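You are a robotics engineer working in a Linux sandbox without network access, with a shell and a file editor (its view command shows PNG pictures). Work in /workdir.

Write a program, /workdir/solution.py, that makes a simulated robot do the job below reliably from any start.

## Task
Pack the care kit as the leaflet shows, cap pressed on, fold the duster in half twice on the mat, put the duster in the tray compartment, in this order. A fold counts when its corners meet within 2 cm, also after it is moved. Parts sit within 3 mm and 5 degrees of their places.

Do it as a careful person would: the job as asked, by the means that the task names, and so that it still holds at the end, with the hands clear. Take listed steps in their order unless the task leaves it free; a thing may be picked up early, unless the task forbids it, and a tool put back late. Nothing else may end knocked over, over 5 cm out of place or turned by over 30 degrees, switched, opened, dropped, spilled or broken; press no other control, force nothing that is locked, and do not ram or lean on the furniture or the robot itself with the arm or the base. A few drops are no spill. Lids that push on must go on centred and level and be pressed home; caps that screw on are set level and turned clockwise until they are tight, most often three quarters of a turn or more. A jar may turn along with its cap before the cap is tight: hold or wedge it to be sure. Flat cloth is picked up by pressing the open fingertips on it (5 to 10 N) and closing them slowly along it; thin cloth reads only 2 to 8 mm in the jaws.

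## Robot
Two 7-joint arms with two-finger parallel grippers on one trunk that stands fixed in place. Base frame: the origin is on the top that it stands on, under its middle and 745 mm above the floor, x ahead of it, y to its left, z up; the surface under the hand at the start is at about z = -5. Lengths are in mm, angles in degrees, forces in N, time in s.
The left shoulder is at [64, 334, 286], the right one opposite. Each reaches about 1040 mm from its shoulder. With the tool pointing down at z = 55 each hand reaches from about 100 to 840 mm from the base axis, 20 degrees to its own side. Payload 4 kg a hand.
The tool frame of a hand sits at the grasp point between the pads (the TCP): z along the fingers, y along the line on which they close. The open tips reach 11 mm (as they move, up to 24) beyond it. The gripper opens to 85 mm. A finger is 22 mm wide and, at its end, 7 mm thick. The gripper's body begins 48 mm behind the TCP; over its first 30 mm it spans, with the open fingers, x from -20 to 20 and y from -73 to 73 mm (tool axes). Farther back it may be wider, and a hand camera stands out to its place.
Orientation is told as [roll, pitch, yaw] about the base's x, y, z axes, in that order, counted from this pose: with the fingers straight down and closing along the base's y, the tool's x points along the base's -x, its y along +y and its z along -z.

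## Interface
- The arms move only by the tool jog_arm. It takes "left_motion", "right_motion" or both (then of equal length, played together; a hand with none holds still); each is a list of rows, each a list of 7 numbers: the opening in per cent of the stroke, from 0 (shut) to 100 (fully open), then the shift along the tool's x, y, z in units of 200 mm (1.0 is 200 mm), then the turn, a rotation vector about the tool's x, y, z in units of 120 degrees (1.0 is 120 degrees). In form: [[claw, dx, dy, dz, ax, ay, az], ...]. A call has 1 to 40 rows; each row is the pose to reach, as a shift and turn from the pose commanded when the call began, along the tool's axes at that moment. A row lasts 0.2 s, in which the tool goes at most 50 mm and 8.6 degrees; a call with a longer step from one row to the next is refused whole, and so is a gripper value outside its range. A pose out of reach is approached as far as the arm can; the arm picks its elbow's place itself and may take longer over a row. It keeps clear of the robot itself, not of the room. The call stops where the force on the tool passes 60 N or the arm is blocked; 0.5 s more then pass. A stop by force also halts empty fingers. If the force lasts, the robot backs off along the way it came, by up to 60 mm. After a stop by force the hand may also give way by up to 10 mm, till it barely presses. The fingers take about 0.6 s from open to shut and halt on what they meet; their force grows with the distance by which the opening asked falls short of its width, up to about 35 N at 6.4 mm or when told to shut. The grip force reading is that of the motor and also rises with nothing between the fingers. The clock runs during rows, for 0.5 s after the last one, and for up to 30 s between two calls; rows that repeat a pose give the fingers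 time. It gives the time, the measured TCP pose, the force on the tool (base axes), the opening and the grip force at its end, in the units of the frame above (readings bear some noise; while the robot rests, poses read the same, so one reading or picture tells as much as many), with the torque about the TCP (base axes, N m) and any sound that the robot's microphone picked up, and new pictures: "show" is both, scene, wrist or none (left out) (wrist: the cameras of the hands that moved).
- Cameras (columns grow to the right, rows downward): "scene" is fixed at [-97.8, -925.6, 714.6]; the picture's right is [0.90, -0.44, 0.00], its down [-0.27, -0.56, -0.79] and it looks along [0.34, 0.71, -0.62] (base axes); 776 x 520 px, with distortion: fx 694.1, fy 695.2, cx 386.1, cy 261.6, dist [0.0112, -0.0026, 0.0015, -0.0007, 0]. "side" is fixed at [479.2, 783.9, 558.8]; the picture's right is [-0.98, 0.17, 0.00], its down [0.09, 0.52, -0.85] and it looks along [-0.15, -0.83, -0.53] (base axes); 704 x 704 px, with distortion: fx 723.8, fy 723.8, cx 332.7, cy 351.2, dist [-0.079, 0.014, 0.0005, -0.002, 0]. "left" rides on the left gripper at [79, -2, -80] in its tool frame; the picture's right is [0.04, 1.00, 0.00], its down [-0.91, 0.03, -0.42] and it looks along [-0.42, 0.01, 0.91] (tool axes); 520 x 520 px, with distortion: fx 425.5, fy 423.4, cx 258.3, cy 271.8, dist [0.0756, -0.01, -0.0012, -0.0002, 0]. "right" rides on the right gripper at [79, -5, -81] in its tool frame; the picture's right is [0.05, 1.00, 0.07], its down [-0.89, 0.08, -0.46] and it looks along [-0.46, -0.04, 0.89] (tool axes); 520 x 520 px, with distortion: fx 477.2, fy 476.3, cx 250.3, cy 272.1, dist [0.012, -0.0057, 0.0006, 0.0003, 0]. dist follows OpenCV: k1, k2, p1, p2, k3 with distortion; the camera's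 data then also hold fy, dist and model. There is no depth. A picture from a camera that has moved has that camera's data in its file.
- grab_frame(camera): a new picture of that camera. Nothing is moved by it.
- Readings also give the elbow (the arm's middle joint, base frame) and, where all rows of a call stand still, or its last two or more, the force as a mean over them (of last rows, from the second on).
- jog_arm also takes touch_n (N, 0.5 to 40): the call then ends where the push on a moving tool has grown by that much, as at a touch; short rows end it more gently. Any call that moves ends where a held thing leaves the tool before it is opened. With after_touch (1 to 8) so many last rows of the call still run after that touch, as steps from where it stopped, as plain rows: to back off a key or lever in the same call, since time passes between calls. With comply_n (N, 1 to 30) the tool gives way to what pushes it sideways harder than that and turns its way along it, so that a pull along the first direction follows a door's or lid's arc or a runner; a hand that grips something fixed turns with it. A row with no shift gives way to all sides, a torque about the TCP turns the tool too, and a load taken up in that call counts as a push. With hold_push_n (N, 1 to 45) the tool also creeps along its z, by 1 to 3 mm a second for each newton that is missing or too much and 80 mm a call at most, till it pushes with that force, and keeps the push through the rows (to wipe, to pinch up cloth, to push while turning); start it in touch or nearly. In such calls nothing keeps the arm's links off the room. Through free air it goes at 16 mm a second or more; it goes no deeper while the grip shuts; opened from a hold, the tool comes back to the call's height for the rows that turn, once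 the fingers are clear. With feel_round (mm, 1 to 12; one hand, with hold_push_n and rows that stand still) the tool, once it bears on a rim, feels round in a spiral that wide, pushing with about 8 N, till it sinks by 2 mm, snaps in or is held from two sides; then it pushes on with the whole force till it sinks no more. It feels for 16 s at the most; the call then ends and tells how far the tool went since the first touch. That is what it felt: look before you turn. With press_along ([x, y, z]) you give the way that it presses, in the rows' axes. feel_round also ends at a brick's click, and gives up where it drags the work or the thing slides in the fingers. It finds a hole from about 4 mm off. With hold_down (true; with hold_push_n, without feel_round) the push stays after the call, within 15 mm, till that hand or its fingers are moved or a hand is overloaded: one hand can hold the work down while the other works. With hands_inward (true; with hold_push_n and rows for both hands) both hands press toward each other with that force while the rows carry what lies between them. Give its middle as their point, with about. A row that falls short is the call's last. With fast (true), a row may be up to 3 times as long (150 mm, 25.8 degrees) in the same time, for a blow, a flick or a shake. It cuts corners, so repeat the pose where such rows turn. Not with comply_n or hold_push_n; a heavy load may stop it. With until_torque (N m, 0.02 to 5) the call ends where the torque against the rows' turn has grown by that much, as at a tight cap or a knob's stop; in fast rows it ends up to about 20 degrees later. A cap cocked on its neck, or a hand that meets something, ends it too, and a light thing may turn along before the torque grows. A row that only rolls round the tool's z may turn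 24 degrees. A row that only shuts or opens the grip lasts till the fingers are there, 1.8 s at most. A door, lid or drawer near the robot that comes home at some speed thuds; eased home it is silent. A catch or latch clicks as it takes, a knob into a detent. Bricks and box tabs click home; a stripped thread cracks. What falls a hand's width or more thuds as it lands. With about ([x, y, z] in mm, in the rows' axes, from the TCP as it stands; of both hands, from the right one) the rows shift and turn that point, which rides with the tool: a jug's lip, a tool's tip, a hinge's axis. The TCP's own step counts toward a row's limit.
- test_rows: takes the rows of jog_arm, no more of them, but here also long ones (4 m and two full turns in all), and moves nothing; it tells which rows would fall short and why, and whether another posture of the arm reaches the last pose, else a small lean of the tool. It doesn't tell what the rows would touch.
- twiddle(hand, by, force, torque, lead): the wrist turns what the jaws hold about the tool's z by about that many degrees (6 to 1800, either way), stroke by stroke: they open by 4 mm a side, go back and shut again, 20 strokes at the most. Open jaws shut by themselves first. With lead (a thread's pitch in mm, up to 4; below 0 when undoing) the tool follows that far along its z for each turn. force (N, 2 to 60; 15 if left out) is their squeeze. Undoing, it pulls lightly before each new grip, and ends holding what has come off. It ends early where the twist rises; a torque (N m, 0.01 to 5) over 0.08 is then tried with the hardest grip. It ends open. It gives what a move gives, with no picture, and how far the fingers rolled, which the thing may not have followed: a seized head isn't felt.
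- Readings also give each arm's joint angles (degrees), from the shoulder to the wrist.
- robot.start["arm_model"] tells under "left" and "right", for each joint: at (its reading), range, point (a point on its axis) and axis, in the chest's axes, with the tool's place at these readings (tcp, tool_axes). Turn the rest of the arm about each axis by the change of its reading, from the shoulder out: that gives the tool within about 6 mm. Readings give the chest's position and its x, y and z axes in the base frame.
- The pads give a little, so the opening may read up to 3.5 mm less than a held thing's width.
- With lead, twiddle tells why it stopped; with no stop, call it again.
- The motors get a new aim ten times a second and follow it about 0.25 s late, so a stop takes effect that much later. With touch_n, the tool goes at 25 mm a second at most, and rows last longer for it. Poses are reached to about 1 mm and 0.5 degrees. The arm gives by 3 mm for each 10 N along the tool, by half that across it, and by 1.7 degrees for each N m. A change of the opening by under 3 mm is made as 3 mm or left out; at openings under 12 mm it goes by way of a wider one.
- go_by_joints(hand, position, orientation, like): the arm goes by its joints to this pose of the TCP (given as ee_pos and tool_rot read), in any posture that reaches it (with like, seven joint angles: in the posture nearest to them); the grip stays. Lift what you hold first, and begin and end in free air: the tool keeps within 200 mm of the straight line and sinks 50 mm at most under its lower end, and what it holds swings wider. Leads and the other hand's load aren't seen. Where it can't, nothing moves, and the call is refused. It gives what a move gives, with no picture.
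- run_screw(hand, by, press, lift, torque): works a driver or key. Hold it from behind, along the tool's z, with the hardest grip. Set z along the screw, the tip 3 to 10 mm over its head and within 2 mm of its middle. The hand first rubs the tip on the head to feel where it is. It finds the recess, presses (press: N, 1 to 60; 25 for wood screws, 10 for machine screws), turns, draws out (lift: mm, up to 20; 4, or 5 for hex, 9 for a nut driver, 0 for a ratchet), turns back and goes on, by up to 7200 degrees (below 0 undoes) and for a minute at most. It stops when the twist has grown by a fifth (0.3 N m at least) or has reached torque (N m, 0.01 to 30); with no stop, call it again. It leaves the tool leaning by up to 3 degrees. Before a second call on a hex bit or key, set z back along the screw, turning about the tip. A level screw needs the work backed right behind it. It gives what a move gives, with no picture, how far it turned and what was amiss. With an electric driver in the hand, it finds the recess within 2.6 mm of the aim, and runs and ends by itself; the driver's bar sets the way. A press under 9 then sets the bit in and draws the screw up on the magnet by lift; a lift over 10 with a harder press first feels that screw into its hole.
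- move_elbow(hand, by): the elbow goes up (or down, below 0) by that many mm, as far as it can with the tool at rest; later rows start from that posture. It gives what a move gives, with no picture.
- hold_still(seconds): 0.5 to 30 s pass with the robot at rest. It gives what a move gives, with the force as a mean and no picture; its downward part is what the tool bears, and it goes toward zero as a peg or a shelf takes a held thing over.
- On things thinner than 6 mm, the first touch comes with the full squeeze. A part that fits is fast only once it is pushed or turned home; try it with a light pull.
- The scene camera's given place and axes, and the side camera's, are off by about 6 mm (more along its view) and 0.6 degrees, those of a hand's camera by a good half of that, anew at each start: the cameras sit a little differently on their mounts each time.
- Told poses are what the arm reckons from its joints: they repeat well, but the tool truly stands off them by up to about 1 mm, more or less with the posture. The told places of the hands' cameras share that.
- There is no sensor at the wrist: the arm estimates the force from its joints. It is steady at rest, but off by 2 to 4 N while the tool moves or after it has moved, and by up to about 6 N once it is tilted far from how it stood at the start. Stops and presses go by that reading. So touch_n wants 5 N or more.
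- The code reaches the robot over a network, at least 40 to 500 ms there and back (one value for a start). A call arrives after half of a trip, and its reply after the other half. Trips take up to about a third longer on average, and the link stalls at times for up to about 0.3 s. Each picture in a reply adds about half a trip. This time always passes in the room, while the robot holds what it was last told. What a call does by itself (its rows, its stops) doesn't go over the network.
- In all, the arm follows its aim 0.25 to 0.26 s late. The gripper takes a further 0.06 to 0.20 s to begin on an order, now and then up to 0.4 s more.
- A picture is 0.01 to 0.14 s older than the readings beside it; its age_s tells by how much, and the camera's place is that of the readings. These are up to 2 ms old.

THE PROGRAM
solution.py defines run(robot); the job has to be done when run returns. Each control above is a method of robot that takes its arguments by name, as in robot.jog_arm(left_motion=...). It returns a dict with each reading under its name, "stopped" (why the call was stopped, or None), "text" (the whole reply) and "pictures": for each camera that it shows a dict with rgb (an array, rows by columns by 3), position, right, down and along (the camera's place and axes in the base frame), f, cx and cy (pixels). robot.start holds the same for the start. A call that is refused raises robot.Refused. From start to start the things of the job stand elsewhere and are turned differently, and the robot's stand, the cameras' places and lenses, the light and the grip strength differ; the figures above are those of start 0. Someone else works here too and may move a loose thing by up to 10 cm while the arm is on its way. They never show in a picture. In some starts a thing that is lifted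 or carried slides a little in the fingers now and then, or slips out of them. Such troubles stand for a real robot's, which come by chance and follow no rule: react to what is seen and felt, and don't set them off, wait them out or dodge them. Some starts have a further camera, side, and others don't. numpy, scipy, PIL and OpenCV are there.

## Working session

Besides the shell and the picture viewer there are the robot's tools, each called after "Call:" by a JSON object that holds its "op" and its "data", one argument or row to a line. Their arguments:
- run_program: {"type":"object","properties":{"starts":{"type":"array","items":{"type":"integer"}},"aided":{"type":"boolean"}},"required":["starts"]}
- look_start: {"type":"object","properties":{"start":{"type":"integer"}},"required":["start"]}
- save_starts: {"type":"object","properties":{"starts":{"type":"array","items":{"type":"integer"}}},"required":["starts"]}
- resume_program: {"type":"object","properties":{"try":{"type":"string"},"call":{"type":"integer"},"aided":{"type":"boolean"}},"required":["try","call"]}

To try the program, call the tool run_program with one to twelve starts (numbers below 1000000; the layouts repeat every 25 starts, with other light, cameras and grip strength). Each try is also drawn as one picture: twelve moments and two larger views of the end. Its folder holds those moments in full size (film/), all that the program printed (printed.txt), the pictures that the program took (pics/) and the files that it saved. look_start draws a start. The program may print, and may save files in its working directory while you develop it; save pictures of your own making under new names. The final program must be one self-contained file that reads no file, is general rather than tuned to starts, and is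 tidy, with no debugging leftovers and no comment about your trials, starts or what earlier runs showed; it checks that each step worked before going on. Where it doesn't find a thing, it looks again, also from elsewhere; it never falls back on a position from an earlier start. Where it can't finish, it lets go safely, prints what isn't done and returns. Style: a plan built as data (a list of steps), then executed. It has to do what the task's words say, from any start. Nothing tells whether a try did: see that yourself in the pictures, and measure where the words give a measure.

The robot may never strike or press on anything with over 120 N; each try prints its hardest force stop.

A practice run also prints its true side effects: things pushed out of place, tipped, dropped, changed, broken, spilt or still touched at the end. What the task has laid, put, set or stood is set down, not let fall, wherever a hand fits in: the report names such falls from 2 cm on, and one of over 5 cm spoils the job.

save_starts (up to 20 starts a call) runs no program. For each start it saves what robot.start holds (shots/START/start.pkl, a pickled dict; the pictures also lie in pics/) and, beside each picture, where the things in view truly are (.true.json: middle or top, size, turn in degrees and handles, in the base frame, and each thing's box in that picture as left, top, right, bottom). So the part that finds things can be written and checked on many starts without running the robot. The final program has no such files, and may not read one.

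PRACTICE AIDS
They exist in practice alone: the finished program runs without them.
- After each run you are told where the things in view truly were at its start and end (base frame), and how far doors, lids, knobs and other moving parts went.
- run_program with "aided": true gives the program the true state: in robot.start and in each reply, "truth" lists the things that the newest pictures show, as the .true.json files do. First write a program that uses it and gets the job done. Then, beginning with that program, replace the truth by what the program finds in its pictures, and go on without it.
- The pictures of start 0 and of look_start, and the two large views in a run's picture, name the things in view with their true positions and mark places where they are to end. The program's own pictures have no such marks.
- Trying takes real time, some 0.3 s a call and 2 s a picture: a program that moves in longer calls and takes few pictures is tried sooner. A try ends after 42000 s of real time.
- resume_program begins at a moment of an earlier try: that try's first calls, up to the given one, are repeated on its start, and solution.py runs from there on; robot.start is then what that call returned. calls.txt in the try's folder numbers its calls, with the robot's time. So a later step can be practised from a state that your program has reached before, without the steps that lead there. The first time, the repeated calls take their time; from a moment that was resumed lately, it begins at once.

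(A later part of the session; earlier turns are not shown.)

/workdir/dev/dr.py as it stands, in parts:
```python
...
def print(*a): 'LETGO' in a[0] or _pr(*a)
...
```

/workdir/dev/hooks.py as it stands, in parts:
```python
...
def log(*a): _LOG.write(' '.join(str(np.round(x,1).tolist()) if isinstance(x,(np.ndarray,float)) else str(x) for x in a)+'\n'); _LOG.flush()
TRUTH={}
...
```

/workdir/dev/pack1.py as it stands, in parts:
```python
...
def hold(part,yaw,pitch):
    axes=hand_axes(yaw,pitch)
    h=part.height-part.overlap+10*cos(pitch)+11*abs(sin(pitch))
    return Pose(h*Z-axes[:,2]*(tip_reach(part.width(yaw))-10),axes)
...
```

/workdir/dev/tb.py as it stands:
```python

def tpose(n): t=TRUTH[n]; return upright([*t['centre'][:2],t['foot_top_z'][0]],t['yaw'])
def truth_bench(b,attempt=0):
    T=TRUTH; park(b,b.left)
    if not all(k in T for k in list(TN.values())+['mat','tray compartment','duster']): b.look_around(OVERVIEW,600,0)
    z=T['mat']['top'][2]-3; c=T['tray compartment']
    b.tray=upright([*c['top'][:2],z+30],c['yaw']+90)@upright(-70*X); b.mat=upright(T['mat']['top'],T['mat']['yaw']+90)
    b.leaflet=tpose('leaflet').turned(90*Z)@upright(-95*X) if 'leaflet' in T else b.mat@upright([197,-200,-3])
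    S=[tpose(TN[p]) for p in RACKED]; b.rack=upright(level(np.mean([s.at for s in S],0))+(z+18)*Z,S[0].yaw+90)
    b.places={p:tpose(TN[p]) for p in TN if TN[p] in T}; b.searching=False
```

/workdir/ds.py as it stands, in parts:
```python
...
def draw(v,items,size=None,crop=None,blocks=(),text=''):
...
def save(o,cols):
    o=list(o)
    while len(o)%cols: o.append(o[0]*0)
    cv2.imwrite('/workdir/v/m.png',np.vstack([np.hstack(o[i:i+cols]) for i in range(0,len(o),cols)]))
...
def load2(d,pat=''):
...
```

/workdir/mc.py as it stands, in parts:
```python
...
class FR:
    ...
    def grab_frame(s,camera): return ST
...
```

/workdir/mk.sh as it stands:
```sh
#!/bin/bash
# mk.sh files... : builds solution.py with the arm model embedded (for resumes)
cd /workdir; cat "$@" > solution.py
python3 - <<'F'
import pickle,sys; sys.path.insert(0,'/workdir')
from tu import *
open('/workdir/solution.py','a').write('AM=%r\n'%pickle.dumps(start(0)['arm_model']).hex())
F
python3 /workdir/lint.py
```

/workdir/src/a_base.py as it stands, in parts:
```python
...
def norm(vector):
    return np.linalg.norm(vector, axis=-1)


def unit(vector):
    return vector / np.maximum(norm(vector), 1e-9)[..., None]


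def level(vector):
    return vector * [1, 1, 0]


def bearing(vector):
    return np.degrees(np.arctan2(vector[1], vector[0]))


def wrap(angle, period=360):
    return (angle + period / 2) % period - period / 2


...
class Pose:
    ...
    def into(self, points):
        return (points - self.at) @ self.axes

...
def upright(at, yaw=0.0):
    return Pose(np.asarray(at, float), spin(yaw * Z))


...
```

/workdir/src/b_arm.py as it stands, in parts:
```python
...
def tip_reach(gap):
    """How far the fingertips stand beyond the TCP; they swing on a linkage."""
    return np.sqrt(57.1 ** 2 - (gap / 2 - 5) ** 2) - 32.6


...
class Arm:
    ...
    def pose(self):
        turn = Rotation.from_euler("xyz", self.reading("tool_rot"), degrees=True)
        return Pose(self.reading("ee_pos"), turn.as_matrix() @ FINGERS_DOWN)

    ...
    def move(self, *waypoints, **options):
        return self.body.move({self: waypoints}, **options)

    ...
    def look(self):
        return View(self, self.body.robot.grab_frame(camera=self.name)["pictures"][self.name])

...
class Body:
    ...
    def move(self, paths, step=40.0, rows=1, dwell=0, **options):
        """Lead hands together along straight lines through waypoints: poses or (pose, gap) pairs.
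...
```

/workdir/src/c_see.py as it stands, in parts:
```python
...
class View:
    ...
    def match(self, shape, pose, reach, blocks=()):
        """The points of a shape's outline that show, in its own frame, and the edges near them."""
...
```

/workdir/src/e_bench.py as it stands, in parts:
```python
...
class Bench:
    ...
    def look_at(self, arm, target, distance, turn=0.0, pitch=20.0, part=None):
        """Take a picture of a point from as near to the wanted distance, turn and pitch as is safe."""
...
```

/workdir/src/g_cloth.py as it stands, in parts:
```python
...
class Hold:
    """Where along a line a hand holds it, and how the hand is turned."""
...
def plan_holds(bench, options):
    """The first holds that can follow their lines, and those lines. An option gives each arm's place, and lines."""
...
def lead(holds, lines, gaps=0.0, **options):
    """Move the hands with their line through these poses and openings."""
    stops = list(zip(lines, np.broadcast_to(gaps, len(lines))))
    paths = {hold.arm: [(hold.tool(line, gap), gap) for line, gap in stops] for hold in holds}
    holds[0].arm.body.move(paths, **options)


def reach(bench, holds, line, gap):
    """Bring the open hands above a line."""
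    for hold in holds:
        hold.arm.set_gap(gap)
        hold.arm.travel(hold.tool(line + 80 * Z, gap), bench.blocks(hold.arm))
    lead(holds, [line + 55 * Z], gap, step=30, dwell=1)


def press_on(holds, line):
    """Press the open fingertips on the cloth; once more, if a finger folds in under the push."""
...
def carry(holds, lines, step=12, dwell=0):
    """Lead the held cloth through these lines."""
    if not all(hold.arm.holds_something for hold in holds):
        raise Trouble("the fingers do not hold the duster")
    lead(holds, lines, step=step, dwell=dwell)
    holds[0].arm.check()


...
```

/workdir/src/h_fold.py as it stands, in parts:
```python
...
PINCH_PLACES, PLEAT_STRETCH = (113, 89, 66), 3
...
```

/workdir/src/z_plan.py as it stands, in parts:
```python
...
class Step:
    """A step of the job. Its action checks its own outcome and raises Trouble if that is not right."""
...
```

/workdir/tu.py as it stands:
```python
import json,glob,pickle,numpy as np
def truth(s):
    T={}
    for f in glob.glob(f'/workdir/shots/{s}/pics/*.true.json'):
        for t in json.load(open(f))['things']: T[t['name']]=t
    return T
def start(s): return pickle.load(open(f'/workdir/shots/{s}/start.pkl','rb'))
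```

```bash
cd /workdir && cat > dev/r11.py <<'E'
def here(b):
    L,R=b.left.pose,b.right.pose; y=unit(level(L.at-R.at)); n=norm(level(L.at-R.at))
    line=upright(R.at+113*y-(55+tip_reach(55))*Z,bearing(y)-90)
    yaw=90*np.sign(wrap(bearing(R.axes[:,1])-90-line.yaw)); log('REP >',n,yaw,line.at,line.yaw)
    for a in (b.left,b.right): a.aim_gap=55
    return [Hold(b.right,-113,yaw),Hold(b.left,n-113,yaw)],line
def go(b,a):
    holds,line=here(b); body=b.body; gap=28
    def snap(): b.left.look(); b.right.look()
    snap(); press_on(holds,line); snap()
    body.move({hold.arm: [(hold.arm.aim, gap)] for hold in holds}, rows=7, dwell=1, hold_push_n=8); snap()
    lead(holds, [line + 5 * Z], gap, rows=3, dwell=1); snap()
    lead(holds, [line + 3 * Z], rows=7, dwell=2); snap()
    holds = [replace(hold, place=hold.place + np.copysign(PLEAT_STRETCH, hold.place)) for hold in holds]
    log('REP >',line.into(np.array(TRUTH['duster']['own_corners'])))
    for z in (40,172): carry(holds,[line+z*Z]); snap(); log('REP >',line.into(np.array(TRUTH['duster']['own_corners'])))
PLAN=[Step('x',go,(),1)]
E
./mk.sh src/[a-z]_*.py dev/hooks.py dev/hooks2.py dev/r11.py
```

```text
(no output)
```

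Call:
{"op": "resume_program", "data": {
  "try": "106_start419",
  "call": 419,
  "aided": true
}}

```text
start 419: the program ran to its end; ended at 712 s after 24 calls; force stops 0; side effects: ck duster is still touched; picture: runs/110_start419/film.png
truly, at the start (base frame, mm): small wax tin middle [415.0, -424.0, 5.0], turned 115.0 degrees; cork block middle [595.0, -327.0, 8.0], turned -140.0 degrees; oil bottle middle [173.0, -186.0, 33.0], turned -149.0 degrees; wax brush middle [275.0, -368.0, 40.0], turned -87.0 degrees; beech wax stick middle [425.0, -359.0, 25.0], turned -87.0 degrees; walnut wax stick middle [325.0, -365.0, 25.0], turned -87.0 degrees; white wax stick middle [375.0, -362.0, 25.0], turned -87.0 degrees; bottle cap middle [131.0, -292.0, 0.0], turned 50.0 degrees; duster middle [356.0, 206.0, -4.0], its own corners [[195.0, 313.0, -5.0], [244.0, 47.0, -5.0], [517.0, 96.0, -5.0], [469.0, 363.0, -5.0]], 99% lying open; mat top [366.0, 188.0, -6.0], turned -87.0 degrees; tray compartment top [460.0, -106.0, -3.0], turned -86.0 degrees; leaflet middle [669.0, -17.0, 124.0], turned -87.0 degrees; wooden tray middle [390.0, -112.0, 6.0], turned -86.0 degrees
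truly, at the end (base frame, mm): small wax tin middle [320.0, -57.0, 21.0], turned -143.0 degrees; cork block middle [334.0, -119.0, 20.0], turned -85.0 degrees; oil bottle middle [336.0, -182.0, 39.0], turned -144.0 degrees; wax brush middle [254.0, -52.0, 42.0], turned -26.0 degrees; beech wax stick middle [259.0, -99.0, 27.0], turned -35.0 degrees; walnut wax stick middle [262.0, -145.0, 27.0], turned -35.0 degrees; white wax stick middle [266.0, -190.0, 27.0], turned -45.0 degrees; bottle cap middle [336.0, -182.0, 78.0], turned 74.0 degrees; duster middle [359.0, 205.0, 106.0], its own corners [[338.0, 340.0, 42.0], [378.0, 66.0, 47.0], [388.0, 69.0, 44.0], [347.0, 343.0, 44.0]], 11% lying open; mat top [366.0, 188.0, -6.0], turned -87.0 degrees; tray compartment top [460.0, -106.0, -3.0], turned -86.0 degrees; wooden tray middle [390.0, -112.0, 6.0], turned -86.0 degrees; leaflet middle [669.0, -17.0, 124.0], turned -87.0 degrees
```

```bash
cd /workdir && grep -v PIC runs/110_start419/log.txt | sed 's/ q \[[^]]*\]//' | cut -c1-260; cat > t62.py <<'E'
from ds import *
V=load2(sys.argv[1]); V=[v for v in V if 'snap' in v.tag]
save([draw(v,[],200,text=v.e['hand']+str(v.n)) for h in('left','right') for v in V if v.e['hand']==h],len(V)//2)
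E
python3 t62.py runs/110_start419
```

```text
REP STEP x #2
REP > 226.4 90.0 [358.5, 204.7, -5.2] 10.7
#5 t697.4 jog l  [337.6, 316.3, 34.9] [0.1, -0.3, 101.0] F [-3.4, -1.1, 1.8] gap 55.1 0.0 
#5 t697.4 jog r  [378.7, 94.6, 34.5] [0.0, 0.1, 100.5] F [0.2, 1.0, 4.0] gap 55.1 0.2 
#6 t698.5 jog l  [337.7, 316.2, 19.3] [0.1, -0.3, 101.0] F [-4.8, 0.4, -1.8] gap 55.1 0.2 
#6 t698.5 jog r  [379.0, 94.4, 17.7] [0.0, 0.1, 100.5] F [-0.6, 1.9, 2.4] gap 55.1 0.1 
#7 t700.7 jog l {'hold_push_n': 8} [338.4, 316.4, 15.0] [-0.1, -0.3, 100.7] F [-5.1, -0.5, 13.2] gap 56.3 5.4 
#7 t700.7 jog r {'hold_push_n': 8} [379.2, 94.3, 15.5] [0.0, 0.1, 100.5] F [-1.1, -0.1, 8.9] gap 55.7 0.9 
#10 t703.3 jog l {'hold_push_n': 8} [338.5, 316.3, 19.1] [-0.1, -0.5, 100.6] F [-3.0, -0.9, 8.9] gap 26.7 3.4 
#10 t703.3 jog r {'hold_push_n': 8} [378.8, 95.6, 19.5] [0.0, -0.3, 100.6] F [-1.1, 1.2, 8.8] gap 26.7 1.9 
#13 t704.8 jog l  [336.8, 316.4, 21.4] [0.1, 0.0, 101.1] F [-2.6, -0.2, 0.5] gap 28.4 0.0 ['stopped in row 4 (left hand): the held thing left the tool; the commanded pose is now the measured one']
#13 t704.8 jog r  [379.5, 92.4, 19.6] [0.1, -0.1, 100.6] F [-2.2, 1.8, 2.6] gap 26.1 0.0 ['stopped in row 4 (left hand): the held thing left the tool; the commanded pose is now the measured one']
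#16 t707.4 jog l  [337.7, 316.3, 22.0] [0.1, 0.0, 100.6] F [-3.4, -1.1, -0.5] gap 2.0 28.4 
#16 t707.4 jog r  [379.7, 92.9, 22.0] [0.1, 0.0, 100.6] F [-0.9, 2.7, 1.7] gap 2.0 27.6 
REP > [[-120.3, 142.0, 0.2], [-119.9, -136.9, 0.2], [120.2, -137.4, 0.2], [119.4, 139.6, 0.2]]
#19 t709.0 jog l  [336.9, 319.8, 59.2] [0.1, 0.0, 100.6] F [-4.3, 0.8, -3.0] gap 2.0 27.7 
#19 t709.0 jog r  [380.0, 90.2, 59.4] [0.1, 0.0, 100.6] F [0.1, 2.4, 1.6] gap 2.0 27.5 
REP > [[-112.6, 139.5, 0.2], [-111.1, -138.6, 0.2], [110.8, -138.6, 0.2], [110.2, 139.3, 0.2]]
#22 t712.1 jog l  [336.7, 319.4, 190.9] [0.2, 0.0, 100.6] F [-4.2, 0.1, -0.8] gap 2.0 27.7 
#22 t712.1 jog r  [380.1, 90.4, 191.5] [0.1, 0.0, 100.6] F [-1.6, 1.4, 0.8] gap 2.0 27.9 
REP > [[5.9, 136.5, 47.2], [-6.3, -139.0, 52.2], [6.0, -138.3, 49.2], [13.3, 138.2, 49.2]]
REP END
```

View /workdir/v/m.png

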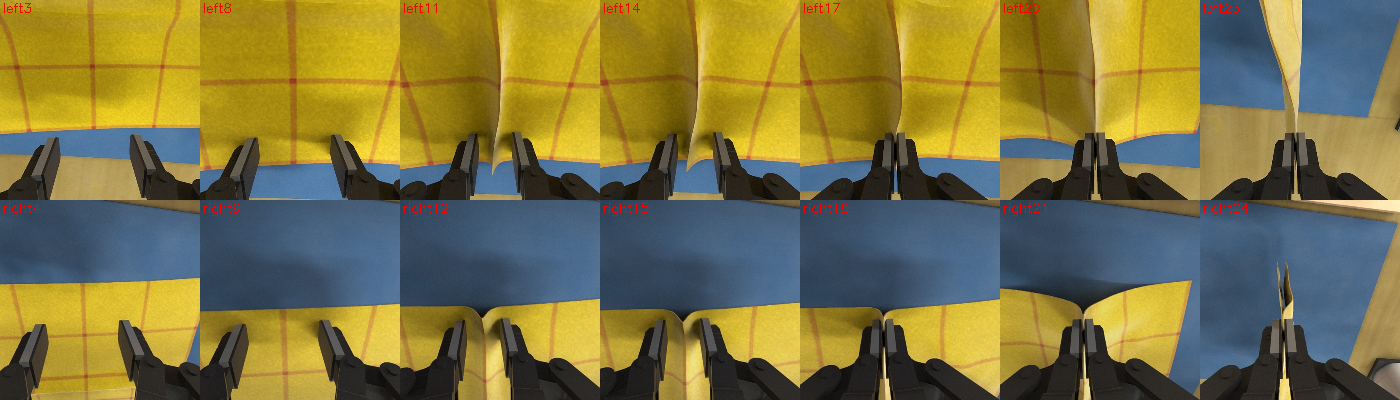

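```bash
cd /workdir && cat > solution.py <<'E'
def run(robot):
    open('t.txt','w').write(robot.start['text'])
    for c in ('left','right'): robot.grab_frame(camera=c)
E
```

```text
(no output)
```

Call:
{"op": "resume_program", "data": {
  "try": "106_start419",
  "call": 423
}}

```text
start 419: the program ran to its end; ended at 703 s after 2 calls; force stops 0; side effects: ck duster is still touched; picture: runs/111_start419/film.png
truly, at the start (base frame, mm): small wax tin middle [415.0, -424.0, 5.0], turned 115.0 degrees; cork block middle [595.0, -327.0, 8.0], turned -140.0 degrees; oil bottle middle [173.0, -186.0, 33.0], turned -149.0 degrees; wax brush middle [275.0, -368.0, 40.0], turned -87.0 degrees; beech wax stick middle [425.0, -359.0, 25.0], turned -87.0 degrees; walnut wax stick middle [325.0, -365.0, 25.0], turned -87.0 degrees; white wax stick middle [375.0, -362.0, 25.0], turned -87.0 degrees; bottle cap middle [131.0, -292.0, 0.0], turned 50.0 degrees; duster middle [356.0, 206.0, -4.0], its own corners [[195.0, 313.0, -5.0], [244.0, 47.0, -5.0], [517.0, 96.0, -5.0], [469.0, 363.0, -5.0]], 99% lying open; mat top [366.0, 188.0, -6.0], turned -87.0 degrees; tray compartment top [460.0, -106.0, -3.0], turned -86.0 degrees; leaflet middle [669.0, -17.0, 124.0], turned -87.0 degrees; wooden tray middle [390.0, -112.0, 6.0], turned -86.0 degrees
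truly, at the end (base frame, mm): small wax tin middle [320.0, -57.0, 21.0], turned -143.0 degrees; cork block middle [334.0, -119.0, 20.0], turned -85.0 degrees; oil bottle middle [336.0, -182.0, 39.0], turned -144.0 degrees; wax brush middle [254.0, -52.0, 42.0], turned -26.0 degrees; beech wax stick middle [259.0, -99.0, 27.0], turned -35.0 degrees; walnut wax stick middle [262.0, -145.0, 27.0], turned -35.0 degrees; white wax stick middle [266.0, -190.0, 27.0], turned -45.0 degrees; bottle cap middle [336.0, -182.0, 78.0], turned 74.0 degrees; duster middle [358.0, 208.0, -4.0], its own corners [[215.0, 325.0, -5.0], [255.0, 49.0, -5.0], [512.0, 94.0, -5.0], [449.0, 366.0, -5.0]], 92% lying open; mat top [366.0, 188.0, -6.0], turned -87.0 degrees; tray compartment top [460.0, -106.0, -3.0], turned -86.0 degrees; wooden tray middle [390.0, -112.0, 6.0], turned -86.0 degrees; leaflet middle [669.0, -17.0, 124.0], turned -87.0 degrees
```

Call:
{"op": "resume_program", "data": {
  "try": "106_start419",
  "call": 425
}}

```text
start 419: the program ran to its end; ended at 712 s after 2 calls; force stops 0; side effects: ck duster is still touched; picture: runs/112_start419/film.png
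truly, at the start (base frame, mm): small wax tin middle [415.0, -424.0, 5.0], turned 115.0 degrees; cork block middle [595.0, -327.0, 8.0], turned -140.0 degrees; oil bottle middle [173.0, -186.0, 33.0], turned -149.0 degrees; wax brush middle [275.0, -368.0, 40.0], turned -87.0 degrees; beech wax stick middle [425.0, -359.0, 25.0], turned -87.0 degrees; walnut wax stick middle [325.0, -365.0, 25.0], turned -87.0 degrees; white wax stick middle [375.0, -362.0, 25.0], turned -87.0 degrees; bottle cap middle [131.0, -292.0, 0.0], turned 50.0 degrees; duster middle [356.0, 206.0, -4.0], its own corners [[195.0, 313.0, -5.0], [244.0, 47.0, -5.0], [517.0, 96.0, -5.0], [469.0, 363.0, -5.0]], 99% lying open; mat top [366.0, 188.0, -6.0], turned -87.0 degrees; tray compartment top [460.0, -106.0, -3.0], turned -86.0 degrees; leaflet middle [669.0, -17.0, 124.0], turned -87.0 degrees; wooden tray middle [390.0, -112.0, 6.0], turned -86.0 degrees
truly, at the end (base frame, mm): small wax tin middle [320.0, -57.0, 21.0], turned -143.0 degrees; cork block middle [334.0, -119.0, 20.0], turned -85.0 degrees; oil bottle middle [336.0, -182.0, 39.0], turned -144.0 degrees; wax brush middle [254.0, -52.0, 42.0], turned -26.0 degrees; beech wax stick middle [259.0, -99.0, 27.0], turned -35.0 degrees; walnut wax stick middle [262.0, -145.0, 27.0], turned -35.0 degrees; white wax stick middle [266.0, -190.0, 27.0], turned -45.0 degrees; bottle cap middle [336.0, -182.0, 78.0], turned 74.0 degrees; duster middle [361.0, 209.0, -3.0], its own corners [[231.0, 332.0, -5.0], [261.0, 55.0, -5.0], [502.0, 91.0, -5.0], [447.0, 364.0, -5.0]], 87% lying open; mat top [366.0, 188.0, -6.0], turned -87.0 degrees; tray compartment top [460.0, -106.0, -3.0], turned -86.0 degrees; wooden tray middle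 [390.0, -112.0, 6.0], turned -86.0 degrees; leaflet middle [669.0, -17.0, 124.0], turned -87.0 degrees
```

```bash
cd /workdir && for r in 111 112; do grep -vE 'chest|elbow|joint|picture' runs/${r}_start419/t.txt | cut -c1-400; done; python3 - <<'E'
import cv2,glob,numpy as np
o=[cv2.resize(cv2.imread(sorted(glob.glob('runs/%s_start419/pics/*_%s.png'%(r,h)))[-1]),(330,330)) for r in(111,112) for h in('left','right')]
cv2.imwrite('v/m.png',np.hstack(o))
E
```

```text
t: 703.2
left_ee_pos: [337.7, 316.0, 19.1]
left_tool_rot: [0.0, -0.1, 100.2]
left_force: [-3.4, -0.1, 8.9]
left_mean force: [-3.94, -0.44, 10.2]
left_torque: [0.16, -0.13, -0.31]
left_finger_gap: 26.7
left_finger_force: 4.1
right_ee_pos: [379.1, 95.5, 19.4]
right_tool_rot: [-0.1, -0.3, 100.6]
right_force: [-1.2, 2.8, 7.1]
right_mean force: [-1.92, 1.27, 8.68]
right_torque: [-0.31, 0.09, -0.08]
right_finger_gap: 26.7
right_finger_force: 2.4
t: 712.2
left_ee_pos: [339.3, 316.6, 19.7]
left_tool_rot: [0.2, -0.1, 100.7]
left_force: [-3.9, 0.3, 2.3]
left_mean force: [-3.91, 0.34, 2.25]
left_torque: [-0.03, -0.28, -0.19]
left_finger_gap: 2.3
left_finger_force: 18.8
right_ee_pos: [379.0, 92.6, 19.7]
right_tool_rot: [-0.1, 0.3, 100.1]
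right_force: [-1.3, 2.2, 6.0]
right_mean force: [-1.33, 2.23, 6.05]
right_torque: [-0.22, -0.09, 0.04]
right_finger_gap: 2.3
right_finger_force: 8.1
```

View /workdir/v/m.png

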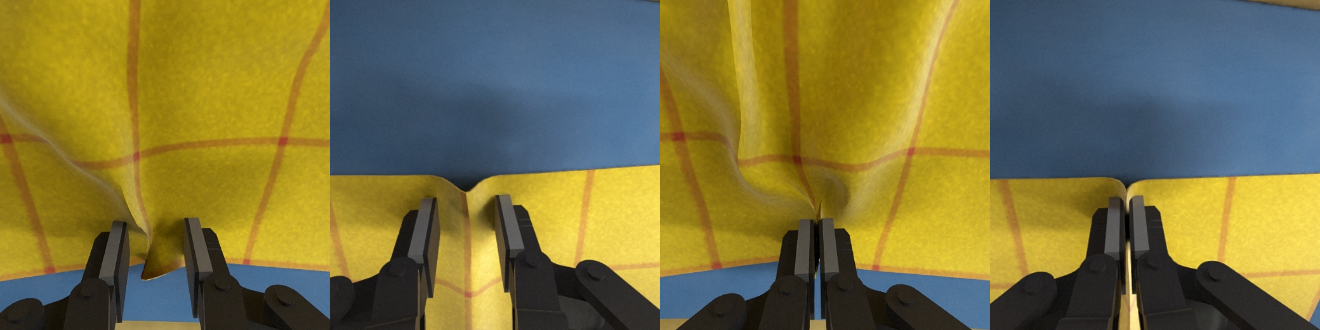

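```bash
cd /workdir && cat > dev/r12.py <<'E'
def go(b,a):
    line=upright([358.5,204.7,-4.7],10.5); holds=[Hold(b.right,-113,90),Hold(b.left,113,90)]; body=b.body; gap=28
    for a in (b.left,b.right): a.aim_gap=28
    def snap(): b.left.look(); b.right.look()
    lead(holds, [line + 5 * Z], gap, rows=3, dwell=1); snap()
    lead(holds, [line + 3 * Z], rows=7, dwell=2); snap()
    holds = [replace(hold, place=hold.place + np.copysign(PLEAT_STRETCH, hold.place)) for hold in holds]
    log('REP >',line.into(np.array(TRUTH['duster']['own_corners'])))
    for z in (40,172): carry(holds,[line+z*Z]); snap(); log('REP >',line.into(np.array(TRUTH['duster']['own_corners'])))
PLAN=[Step('x',go,(),1)]
E
./mk.sh src/[a-z]_*.py dev/hooks.py dev/hooks2.py dev/r12.py
```

```text
(no output)
```

Call:
{"op": "resume_program", "data": {
  "try": "106_start419",
  "call": 423,
  "aided": true
}}

```text
start 419: the program ran to its end; ended at 723 s after 14 calls; force stops 0; side effects: ck duster is still touched; picture: runs/113_start419/film.png
truly, at the start (base frame, mm): small wax tin middle [415.0, -424.0, 5.0], turned 115.0 degrees; cork block middle [595.0, -327.0, 8.0], turned -140.0 degrees; oil bottle middle [173.0, -186.0, 33.0], turned -149.0 degrees; wax brush middle [275.0, -368.0, 40.0], turned -87.0 degrees; beech wax stick middle [425.0, -359.0, 25.0], turned -87.0 degrees; walnut wax stick middle [325.0, -365.0, 25.0], turned -87.0 degrees; white wax stick middle [375.0, -362.0, 25.0], turned -87.0 degrees; bottle cap middle [131.0, -292.0, 0.0], turned 50.0 degrees; duster middle [356.0, 206.0, -4.0], its own corners [[195.0, 313.0, -5.0], [244.0, 47.0, -5.0], [517.0, 96.0, -5.0], [469.0, 363.0, -5.0]], 99% lying open; mat top [366.0, 188.0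, -6.0], turned -87.0 degrees; tray compartment top [460.0, -106.0, -3.0], turned -86.0 degrees; leaflet middle [669.0, -17.0, 124.0], turned -87.0 degrees; wooden tray middle [390.0, -112.0, 6.0], turned -86.0 degrees
truly, at the end (base frame, mm): small wax tin middle [320.0, -57.0, 21.0], turned -143.0 degrees; cork block middle [334.0, -119.0, 20.0], turned -85.0 degrees; oil bottle middle [336.0, -182.0, 39.0], turned -144.0 degrees; wax brush middle [254.0, -52.0, 42.0], turned -26.0 degrees; beech wax stick middle [259.0, -99.0, 27.0], turned -35.0 degrees; walnut wax stick middle [262.0, -145.0, 27.0], turned -35.0 degrees; white wax stick middle [266.0, -190.0, 27.0], turned -45.0 degrees; bottle cap middle [336.0, -182.0, 78.0], turned 74.0 degrees; duster middle [360.0, 209.0, 112.0], its own corners [[314.0, 347.0, 66.0], [382.0, 78.0, 40.0], [383.0, 76.0, 40.0], [343.0, 339.0, 67.0]], 13% lying open; mat top [366.0, 188.0, -6.0], turned -87.0 degrees; tray compartment top [460.0, -106.0, -3.0], turned -86.0 degrees; wooden tray middle [390.0, -112.0, 6.0], turned -86.0 degrees; leaflet middle [669.0, -17.0, 124.0], turned -87.0 degrees
```

```bash
cd /workdir && grep -v PIC runs/113_start419/log.txt | sed 's/ q \[[^]]*\]//' | cut -c1-160; python3 t62.py runs/113_start419
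```

```text
REP STEP x #2
#3 t704.9 jog l  [337.7, 316.0, 20.6] [0.0, -0.1, 100.7] F [-1.9, -1.4, -0.1] gap 25.2 0.2 
#3 t704.9 jog r  [378.4, 91.9, 19.6] [0.1, 0.1, 100.1] F [-2.3, 1.5, 2.3] gap 26.1 0.0 
#6 t717.9 jog l  [338.5, 315.9, 20.1] [-0.1, 0.0, 100.7] F [-1.7, -1.0, 1.7] gap 2.3 27.7 
#6 t717.9 jog r  [379.1, 92.4, 19.7] [0.1, 0.4, 100.1] F [-1.4, 1.9, 5.4] gap 2.0 27.5 
REP > [[-101.0, 149.2, -0.3], [-123.1, -129.4, -0.3], [120.4, -137.9, -0.3], [102.3, 126.8, -0.3]]
#9 t719.5 jog l  [337.6, 318.3, 56.5] [-0.1, 0.0, 100.7] F [-3.3, -1.1, -0.5] gap 2.3 27.9 
#9 t719.5 jog r  [379.4, 89.1, 55.4] [0.1, 0.4, 100.1] F [-2.0, 0.6, 0.3] gap 2.0 28.2 
REP > [[-91.0, 148.4, -0.3], [-113.9, -129.1, -0.3], [111.7, -135.3, -0.3], [93.7, 124.3, -0.3]]
#12 t722.5 jog l  [337.8, 319.1, 189.1] [-0.1, -0.1, 100.7] F [-2.6, -1.6, -1.4] gap 2.3 27.9 
#12 t722.5 jog r  [379.8, 90.6, 187.8] [0.1, 0.4, 100.1] F [-0.7, 1.8, 1.8] gap 2.0 27.7 
REP > [[-18.8, 148.2, 70.7], [-1.0, -128.7, 44.7], [-0.3, -130.8, 45.7], [9.2, 134.9, 71.7]]
REP END
```

View /workdir/v/m.png

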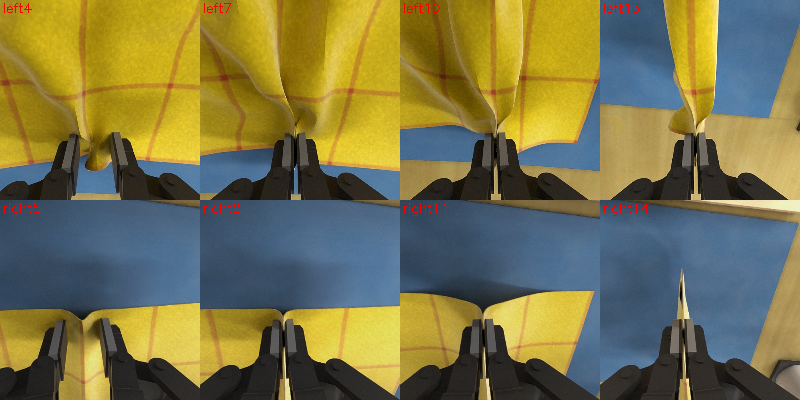

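```bash
cd /workdir && cat > pz.py <<'E'
import re,glob,sys
for d in sorted(glob.glob('runs/*_start*')):
    n=int(d[5:8])
    if n<int(sys.argv[1]): continue
    try: L=open(d+'/log.txt').read().split('\n')
    except: continue
    R=[]
    for l in L:
        m=re.match(r"#(\d+) t([\d.]+) jog (\w) (\{.*?\})? ?\[(.*?)\] \[.*?\] F \[(.*?)\] gap ([-\d.]+) ([\d.]+)(.*)",l)
        if m: R.append((int(m[1]),float(m[2]),m[3],m[4] or '',float(m[5].split(',')[2]),float(m[6].split(',')[2]),float(m[7]),float(m[8]),'S' if 'stopped' in m[9] else ''))
    I=[i for i,r in enumerate(R) if "'hold_push_n': 8" in r[3]]
    if len(I)<4: continue
    i=I[0]; S=R[i:i+8]
    if len(S)<8: continue
    print(d[5:],len(I),'press z%.1f/%.1f F%.0f/%.0f'%(S[0][4]-S[2][4],S[1][4]-S[3][4],S[0][5],S[1][5]),'up',S[2][8]+'.'+S[4][8],'shut %.1fs dz %.1f/%.1f F%.0f/%.0f gap %.1f/%.1f'%(S[6][1]-S[4][1],S[6][4]-S[2][4],S[7][4]-S[3][4],S[6][5],S[7][5],S[6][6],S[7][6]),S[6][8])
E
python3 pz.py 60 | tail -60
```

```text
065_start28 4 press z-3.7/-4.1 F8/8 up .S shut 12.8s dz 2.4/2.6 F0/2 gap 2.0/2.0 
065_start29 4 press z-4.0/-3.5 F10/8 up . shut 3.6s dz 0.5/0.7 F3/6 gap 1.9/1.9 
065_start30 4 press z-4.1/-3.7 F8/7 up . shut 13.9s dz 0.4/0.4 F3/6 gap 1.9/1.9 
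065_start32 4 press z-3.8/-3.9 F9/8 up .S shut 2.6s dz 3.2/2.1 F-2/1 gap 2.0/2.0 
065_start33 4 press z-3.8/-3.9 F8/8 up .S shut 8.0s dz 2.9/2.8 F-1/-2 gap 2.1/2.1 
065_start36 4 press z-4.1/-3.7 F8/7 up . shut 7.7s dz 0.2/0.6 F5/6 gap 2.1/2.1 
065_start37 4 press z-3.9/-3.9 F8/9 up . shut 17.6s dz 0.7/0.4 F4/1 gap 2.1/2.1 
065_start41 4 press z-3.7/-3.7 F8/8 up .S shut 16.9s dz 3.3/2.7 F0/-1 gap 2.0/2.0 S
065_start42 4 press z-4.0/-3.9 F8/9 up . shut 8.7s dz 0.4/0.3 F5/6 gap 2.0/2.0 
065_start44 4 press z-3.8/-3.9 F8/8 up .S shut 17.1s dz 3.2/3.5 F-0/-0 gap 2.0/2.0 
066_start0 4 press z-4.1/-3.8 F8/9 up . shut 12.7s dz 0.3/0.8 F3/6 gap 2.0/2.0 
066_start12 4 press z-3.8/-3.8 F9/8 up . shut 0.8s dz 0.6/0.6 F1/2 gap 23.1/23.7 S
066_start14 4 press z-4.1/-3.7 F8/8 up . shut 17.7s dz 0.1/0.6 F5/1 gap 1.9/1.9 
066_start17 4 press z-4.1/-4.0 F9/7 up .S shut 21.7s dz 2.5/1.8 F0/-0 gap 2.1/4.4 S
066_start19 4 press z-3.8/-3.8 F8/8 up .S shut 26.7s dz 3.1/2.0 F-2/1 gap 2.0/2.0 
066_start20 4 press z-3.8/-3.9 F5/9 up . shut 8.4s dz 0.6/0.3 F4/6 gap 2.4/2.7 
066_start22 4 press z-3.9/-3.7 F8/8 up .S shut 21.7s dz 2.9/3.8 F-2/-2 gap 2.0/2.0 
066_start5 4 press z-4.1/-4.1 F6/7 up .S shut 12.9s dz 1.9/0.8 F0/-1 gap 1.9/2.4 
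066_start6 4 press z-3.9/-3.8 F8/8 up . shut 8.3s dz 0.3/0.4 F8/7 gap 2.7/2.4 
066_start9 4 press z-3.9/-4.0 F7/8 up . shut 9.0s dz 0.3/0.4 F6/5 gap 2.0/3.2 
070_start0 4 press z-3.8/-3.9 F8/8 up .S shut 22.4s dz 3.0/2.9 F-1/0 gap 2.0/2.0 
070_start12 4 press z-3.9/-3.9 F8/9 up . shut 17.7s dz 0.4/0.5 F3/2 gap 2.0/2.0 
070_start14 4 press z-3.9/-4.0 F8/8 up . shut 4.3s dz 0.5/0.4 F7/7 gap 1.9/1.9 
070_start19 4 press z-3.7/-3.7 F9/8 up .S shut 31.3s dz 1.9/1.2 F-1/0 gap 2.0/2.0 
070_start5 4 press z-3.8/-3.9 F9/8 up .S shut 2.6s dz 3.2/1.7 F1/-2 gap 2.4/1.9 
073_start45 4 press z-3.9/-3.6 F10/7 up .S shut 31.5s dz 1.3/2.3 F-1/1 gap 2.0/2.0 
073_start46 4 press z-4.0/-4.1 F9/7 up .S shut 2.6s dz 2.0/2.7 F-1/2 gap 1.9/2.4 
073_start47 6 press z-1.7/-2.0 F9/8 up S. shut 1.6s dz 2.7/2.1 F-1/1 gap 25.2/25.9 
073_start48 4 press z-4.2/-2.6 F8/14 up . shut 3.4s dz 0.2/0.5 F6/4 gap 1.9/1.9 
073_start49 4 press z-3.9/-3.9 F10/7 up . shut 8.3s dz 0.5/0.3 F5/6 gap 2.1/2.1 
073_start51 4 press z-3.8/-4.2 F7/8 up .S shut 2.4s dz 2.6/2.8 F0/0 gap 1.9/2.5 
073_start52 4 press z-4.2/-4.0 F8/8 up .S shut 2.4s dz 2.5/2.0 F2/0 gap 1.9/1.9 
073_start59 4 press z-3.8/-3.8 F10/8 up . shut 10.3s dz 0.5/0.7 F5/6 gap 2.3/4.3 
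073_start60 4 press z-4.0/-3.7 F8/8 up . shut 9.1s dz 0.4/0.6 F9/6 gap 1.9/1.9 
073_start64 4 press z-4.1/-4.2 F8/10 up .S shut 21.9s dz 2.2/1.9 F1/0 gap 1.9/1.9 
073_start68 4 press z-3.9/-4.0 F10/8 up .S shut 16.8s dz 2.9/2.6 F-2/-0 gap 2.0/2.0 
078_start53 4 press z-3.7/-3.9 F8/8 up .S shut 7.8s dz 3.4/3.8 F-0/-1 gap 2.0/2.0 
078_start54 4 press z-3.9/-3.8 F8/8 up .S shut 17.3s dz 2.3/2.0 F-1/0 gap 2.0/2.0 
078_start55 4 press z-3.7/-4.0 F8/8 up .S shut 2.7s dz 3.0/2.9 F0/-1 gap 2.0/2.0 
078_start56 4 press z-4.1/-3.8 F8/7 up .S shut 12.5s dz 2.8/2.4 F0/2 gap 2.0/2.0 
078_start57 4 press z-3.9/-3.8 F9/8 up . shut 3.8s dz 0.5/0.3 F5/4 gap 2.0/2.0 
078_start58 4 press z-4.0/-4.3 F8/8 up . shut 8.1s dz 0.4/0.2 F6/4 gap 2.0/2.0 
078_start62 4 press z-3.8/-3.7 F8/8 up . shut 12.6s dz 0.3/0.7 F5/5 gap 2.5/2.0 
078_start65 4 press z-3.8/-4.0 F8/9 up . shut 13.4s dz 0.4/0.3 F4/9 gap 2.0/2.3 
078_start66 4 press z-3.9/-4.2 F9/8 up .S shut 12.5s dz 3.1/2.1 F-1/1 gap 2.0/2.0 
078_start67 4 press z-3.9/-3.9 F9/9 up . shut 3.6s dz 0.4/0.4 F5/7 gap 2.1/2.1 
078_start69 4 press z-3.7/-3.7 F8/7 up .S shut 13.0s dz 2.2/2.1 F2/1 gap 2.0/2.0 
098_start72 4 press z-4.0/-3.8 F10/7 up . shut 18.0s dz 0.4/0.7 F4/4 gap 2.1/2.1 
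098_start78 4 press z-3.7/-4.1 F7/9 up .S shut 22.6s dz 2.3/1.7 F0/-0 gap 2.0/2.0 
098_start79 4 press z-4.1/-4.0 F8/8 up . shut 8.1s dz 0.6/0.4 F6/6 gap 2.4/2.1 
098_start80 4 press z-3.6/-3.9 F8/7 up . shut 8.2s dz 0.6/0.4 F7/7 gap 2.0/2.0 
098_start83 4 press z-4.0/-3.7 F8/8 up .S shut 12.7s dz 2.4/2.9 F-0/0 gap 2.1/2.1 
098_start87 4 press z-3.7/-4.1 F7/8 up .S shut 7.9s dz 2.3/1.9 F1/1 gap 2.0/2.0 
110_start419 4 press z-4.1/-4.0 F13/9 up .S shut 2.6s dz 2.9/2.5 F-0/2 gap 2.0/2.0 
```

```bash
cd /workdir && cat dev/ids.py | cut -c1-200 && cat > dev/pp.py <<'E'
I_=lambda a:str(np.round(a).astype(int).tolist()).replace(' ','')
TC=lambda:np.array(TRUTH['duster']['own_corners'])
def cloth_bench(b,attempt=0):
    truth_bench(b); b.packed=list(TN); b.look_at(b.right,b.mat.at,470,35,10)
def line_of(b): C=TC(); return upright(level(C.mean(0))+b.mat.at[2]*Z,b.mat.yaw+np.mean([wrap(bearing(C[i]-C[i-1])-b.mat.yaw,90) for i in range(4)]))
LINES=[]
def go(b,a):
    line=line_of(b); body=b.body
    holds,_=plan_holds(b,[({b.right:-113,b.left:p},[line,line+172*Z]) for p in PINCH_PLACES]); reach(b,holds,line,55)
    def snap(): b.left.look(); b.right.look()
    K=[0,2,-2,-1,1,-3]; k0=int(abs(line.at[0]*10))%3; K=K[k0:]+K[:k0]
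    for k in K:
        line=line_of(b); press_on(holds,line); p0=[h.arm.pose.at for h in holds]; y=line.axes[:,1]
        ok=body.move({h.arm:[(h.arm.aim+k*np.sign(h.place)*y,28)] for h in holds},rows=7,dwell=1,hold_push_n=8); snap(); LINES.append((k,line.at,line.axes,[(h.place,h.yaw) for h in holds]))
        dy=[(h.arm.pose.at-p)@y for h,p in zip(holds,p0)]; A=line.into(TC())[:,:2]; top=TRUTH['duster']['top_z']-line.at[2]
        for _ in range(3):
            if body.move({h.arm:[(h.arm.aim,58)] for h in holds},rows=7,dwell=1,hold_push_n=8): break
        lead(holds,[line+30*Z],58,step=10); b.right.look()
        log('REP > k',k,holds[1].place,int(ok),'d%.1f'%(dy[1]-dy[0]),I_(A),'top',round(top),'| back',I_(line.into(TC())[:,0]),round(TRUTH['duster']['top_z']-line.at[2]))
    pickle.dump(LINES,open('lines.pkl','wb'))
PLAN=[Step('bench',cloth_bench),Step('x',go,(),1)]
E
./mk.sh src/[a-z]_*.py dev/hooks.py dev/hooks2.py dev/tb.py dev/pp.py
```

```text
IDS= {(570.6, 374.9): 3, (528.6, 386.4): 75, (708.0, 376.0): 175, (540.2, 383.5): 23, (527.7, 387.7): 8, (524.4, 394.9): 225, (651.3, 388.3): 5, (729.5, 411.3): 17, (729.5, 375.7): 26, (722.2, 386.5):
def sid(robot):
    p=robot.start['pictures'].get('scene') or robot.grab_frame(camera='scene')['pictures']['scene']
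    return IDS.get((p['f'],p['cx']))
```

Call:
{"op": "run_program", "data": {
  "starts": [419,0,5,12],
  "aided": true
}}

```text
start 419: the program ran to its end; ended at 103 s after 65 calls; force stops 0; side effects: none; picture: runs/114_start419/film.png
truly, at the start (base frame, mm): small wax tin middle [415.0, -424.0, 5.0], turned 115.0 degrees; cork block middle [595.0, -327.0, 8.0], turned -140.0 degrees; oil bottle middle [173.0, -186.0, 33.0], turned -149.0 degrees; wax brush middle [275.0, -368.0, 40.0], turned -87.0 degrees; beech wax stick middle [425.0, -359.0, 25.0], turned -87.0 degrees; walnut wax stick middle [325.0, -365.0, 25.0], turned -87.0 degrees; white wax stick middle [375.0, -362.0, 25.0], turned -87.0 degrees; bottle cap middle [131.0, -292.0, 0.0], turned 50.0 degrees; duster middle [356.0, 206.0, -4.0], its own corners [[195.0, 313.0, -5.0], [244.0, 47.0, -5.0], [517.0, 96.0, -5.0], [469.0, 363.0, -5.0]], 99% lying open; mat top [366.0, 188.0, -6.0], turned -87.0 degrees; tray compartment top [460.0, -106.0, -3.0], turned -86.0 degrees; leaflet middle [669.0, -17.0, 124.0], turned -87.0 degrees; wooden tray middle [390.0, -112.0, 6.0], turned -86.0 degrees
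truly, at the end (base frame, mm): small wax tin middle [415.0, -424.0, 5.0], turned 115.0 degrees; cork block middle [595.0, -327.0, 8.0], turned -140.0 degrees; oil bottle middle [173.0, -186.0, 33.0], turned -149.0 degrees; wax brush middle [275.0, -368.0, 40.0], turned -87.0 degrees; beech wax stick middle [425.0, -359.0, 25.0], turned -87.0 degrees; walnut wax stick middle [325.0, -365.0, 25.0], turned -87.0 degrees; white wax stick middle [375.0, -362.0, 25.0], turned -87.0 degrees; bottle cap middle [131.0, -292.0, 0.0], turned 50.0 degrees; duster middle [358.0, 208.0, -2.0], its own corners [[241.0, 332.0, -5.0], [269.0, 58.0, -5.0], [496.0, 96.0, -5.0], [421.0, 363.0, -5.0]], 78% lying open; mat top [366.0, 188.0, -6.0], turned -87.0 degrees; tray compartment top [460.0, -106.0, -3.0], turned -86.0 degrees; wooden tray middle [390.0, -112.0, 6.0], turned -86.0 degrees; leaflet middle [669.0, -17.0, 124.0], turned -87.0 degrees

start 0: the program ran to its end; ended at 107 s after 65 calls; force stops 0; side effects: none; picture: runs/114_start0/film.png
truly, at the start (base frame, mm): small wax tin middle [188.0, -312.0, 9.0], turned 12.0 degrees; cork block middle [263.0, -353.0, 12.0], turned -151.0 degrees; oil bottle middle [489.0, -401.0, 37.0], turned 14.0 degrees; wax brush middle [296.0, -426.0, 44.0], turned -85.0 degrees; beech wax stick middle [396.0, -418.0, 29.0], turned -85.0 degrees; walnut wax stick middle [446.0, -413.0, 29.0], turned -85.0 degrees; white wax stick middle [346.0, -422.0, 29.0], turned -85.0 degrees; bottle cap middle [341.0, -558.0, 4.0], turned 50.0 degrees; duster middle [384.0, 146.0, 0.0], its own corners [[222.0, 251.0, -1.0], [274.0, -15.0, -1.0], [547.0, 39.0, -1.0], [495.0, 305.0, -1.0]], 99% lying open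; mat top [373.0, 133.0, -2.0], turned -85.0 degrees; tray compartment top [469.0, -162.0, 1.0], turned -82.0 degrees; wooden tray middle [400.0, -171.0, 10.0], turned -82.0 degrees; leaflet middle [680.0, -34.0, 128.0], turned -85.0 degrees
truly, at the end (base frame, mm): small wax tin middle [188.0, -312.0, 9.0], turned 12.0 degrees; cork block middle [263.0, -353.0, 12.0], turned -151.0 degrees; oil bottle middle [489.0, -401.0, 37.0], turned 14.0 degrees; wax brush middle [296.0, -426.0, 44.0], turned -85.0 degrees; beech wax stick middle [396.0, -418.0, 29.0], turned -85.0 degrees; walnut wax stick middle [446.0, -413.0, 29.0], turned -85.0 degrees; white wax stick middle [346.0, -422.0, 29.0], turned -85.0 degrees; bottle cap middle [341.0, -558.0, 4.0], turned 50.0 degrees; duster middle [385.0, 148.0, 1.0], its own corners [[244.0, 258.0, -1.0], [300.0, -11.0, -1.0], [531.0, 39.0, -1.0], [463.0, 306.0, -1.0]], 86% lying open; mat top [373.0, 133.0, -2.0], turned -85.0 degrees; tray compartment top [469.0, -162.0, 1.0], turned -82.0 degrees; wooden tray middle [400.0, -171.0, 10.0], turned -82.0 degrees; leaflet middle [680.0, -34.0, 128.0], turned -85.0 degrees

start 5: the program ran to its end; ended at 123 s after 66 calls; force stops 0; side effects: none; picture: runs/114_start5/film.png
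truly, at the start (base frame, mm): small wax tin middle [502.0, -208.0, 12.0], turned 178.0 degrees; cork block middle [349.0, -372.0, 15.0], turned -129.0 degrees; oil bottle middle [574.0, -225.0, 40.0], turned 164.0 degrees; wax brush middle [331.0, -317.0, 47.0], turned -84.0 degrees; beech wax stick middle [381.0, -312.0, 32.0], turned -84.0 degrees; walnut wax stick middle [282.0, -322.0, 32.0], turned -84.0 degrees; white wax stick middle [431.0, -306.0, 32.0], turned -84.0 degrees; bottle cap middle [258.0, -371.0, 6.0], turned 93.0 degrees; duster middle [331.0, 259.0, 2.0], its own corners [[161.0, 352.0, 1.0], [233.0, 91.0, 1.0], [501.0, 165.0, 1.0], [429.0, 427.0, 1.0]], 99% lying open; mat top [346.0, 238.0, 1.0], turned -84.0 degrees; tray compartment top [446.0, -64.0, 4.0], turned -81.0 degrees; leaflet middle [660.0, 66.0, 131.0], turned -84.0 degrees; wooden tray middle [377.0, -75.0, 13.0], turned -81.0 degrees
truly, at the end (base frame, mm): small wax tin middle [502.0, -208.0, 12.0], turned 178.0 degrees; cork block middle [349.0, -372.0, 15.0], turned -129.0 degrees; oil bottle middle [574.0, -225.0, 40.0], turned 164.0 degrees; wax brush middle [331.0, -317.0, 47.0], turned -84.0 degrees; beech wax stick middle [381.0, -312.0, 32.0], turned -84.0 degrees; walnut wax stick middle [282.0, -322.0, 32.0], turned -84.0 degrees; white wax stick middle [431.0, -306.0, 32.0], turned -84.0 degrees; bottle cap middle [258.0, -371.0, 6.0], turned 93.0 degrees; duster middle [335.0, 262.0, 5.0], its own corners [[201.0, 368.0, 1.0], [261.0, 102.0, 1.0], [492.0, 173.0, 1.0], [370.0, 423.0, 1.0]], 79% lying open; mat top [346.0, 238.0, 1.0], turned -84.0 degrees; tray compartment top [446.0, -64.0, 4.0], turned -81.0 degrees; wooden tray middle [377.0, -75.0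, 13.0], turned -81.0 degrees; leaflet middle [660.0, 66.0, 131.0], turned -84.0 degrees

start 12: the program ran to its end; ended at 105 s after 65 calls; force stops 0; side effects: none; picture: runs/114_start12/film.png
truly, at the start (base frame, mm): small wax tin middle [677.0, -493.0, 12.0], turned -166.0 degrees; cork block middle [428.0, -532.0, 15.0], turned -44.0 degrees; oil bottle middle [730.0, -245.0, 40.0], turned -137.0 degrees; wax brush middle [602.0, -433.0, 47.0], turned -43.0 degrees; beech wax stick middle [670.0, -360.0, 32.0], turned -43.0 degrees; walnut wax stick middle [636.0, -396.0, 32.0], turned -43.0 degrees; white wax stick middle [568.0, -470.0, 32.0], turned -43.0 degrees; bottle cap middle [778.0, -207.0, 7.0], turned -150.0 degrees; duster middle [266.0, -37.0, 2.0], its own corners [[75.0, -70.0, 2.0], [293.0, -229.0, 2.0], [458.0, -6.0, 2.0], [239.0, 155.0, 2.0]], 99% lying open; mat top [248.0, -6.0, 1.0], turned -43.0 degrees; tray compartment top [532.0, -177.0, 4.0], turned -41.0 degrees; leaflet middle [598.0, 72.0, 131.0], turned -43.0 degrees; wooden tray middle [485.0, -230.0, 13.0], turned -41.0 degrees
truly, at the end (base frame, mm): small wax tin middle [677.0, -493.0, 12.0], turned -166.0 degrees; cork block middle [428.0, -532.0, 15.0], turned -44.0 degrees; oil bottle middle [730.0, -245.0, 40.0], turned -137.0 degrees; wax brush middle [602.0, -433.0, 47.0], turned -43.0 degrees; beech wax stick middle [670.0, -360.0, 32.0], turned -43.0 degrees; walnut wax stick middle [636.0, -396.0, 32.0], turned -43.0 degrees; white wax stick middle [568.0, -470.0, 32.0], turned -43.0 degrees; bottle cap middle [778.0, -207.0, 7.0], turned -150.0 degrees; duster middle [270.0, -34.0, 6.0], its own corners [[97.0, -33.0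, 2.0], [310.0, -205.0, 2.0], [444.0, -34.0, 2.0], [222.0, 133.0, 2.0]], 79% lying open; mat top [248.0, -6.0, 1.0], turned -43.0 degrees; tray compartment top [532.0, -177.0, 4.0], turned -41.0 degrees; wooden tray middle [485.0, -230.0, 13.0], turned -41.0 degrees; leaflet middle [598.0, 72.0, 131.0], turned -43.0 degrees
```

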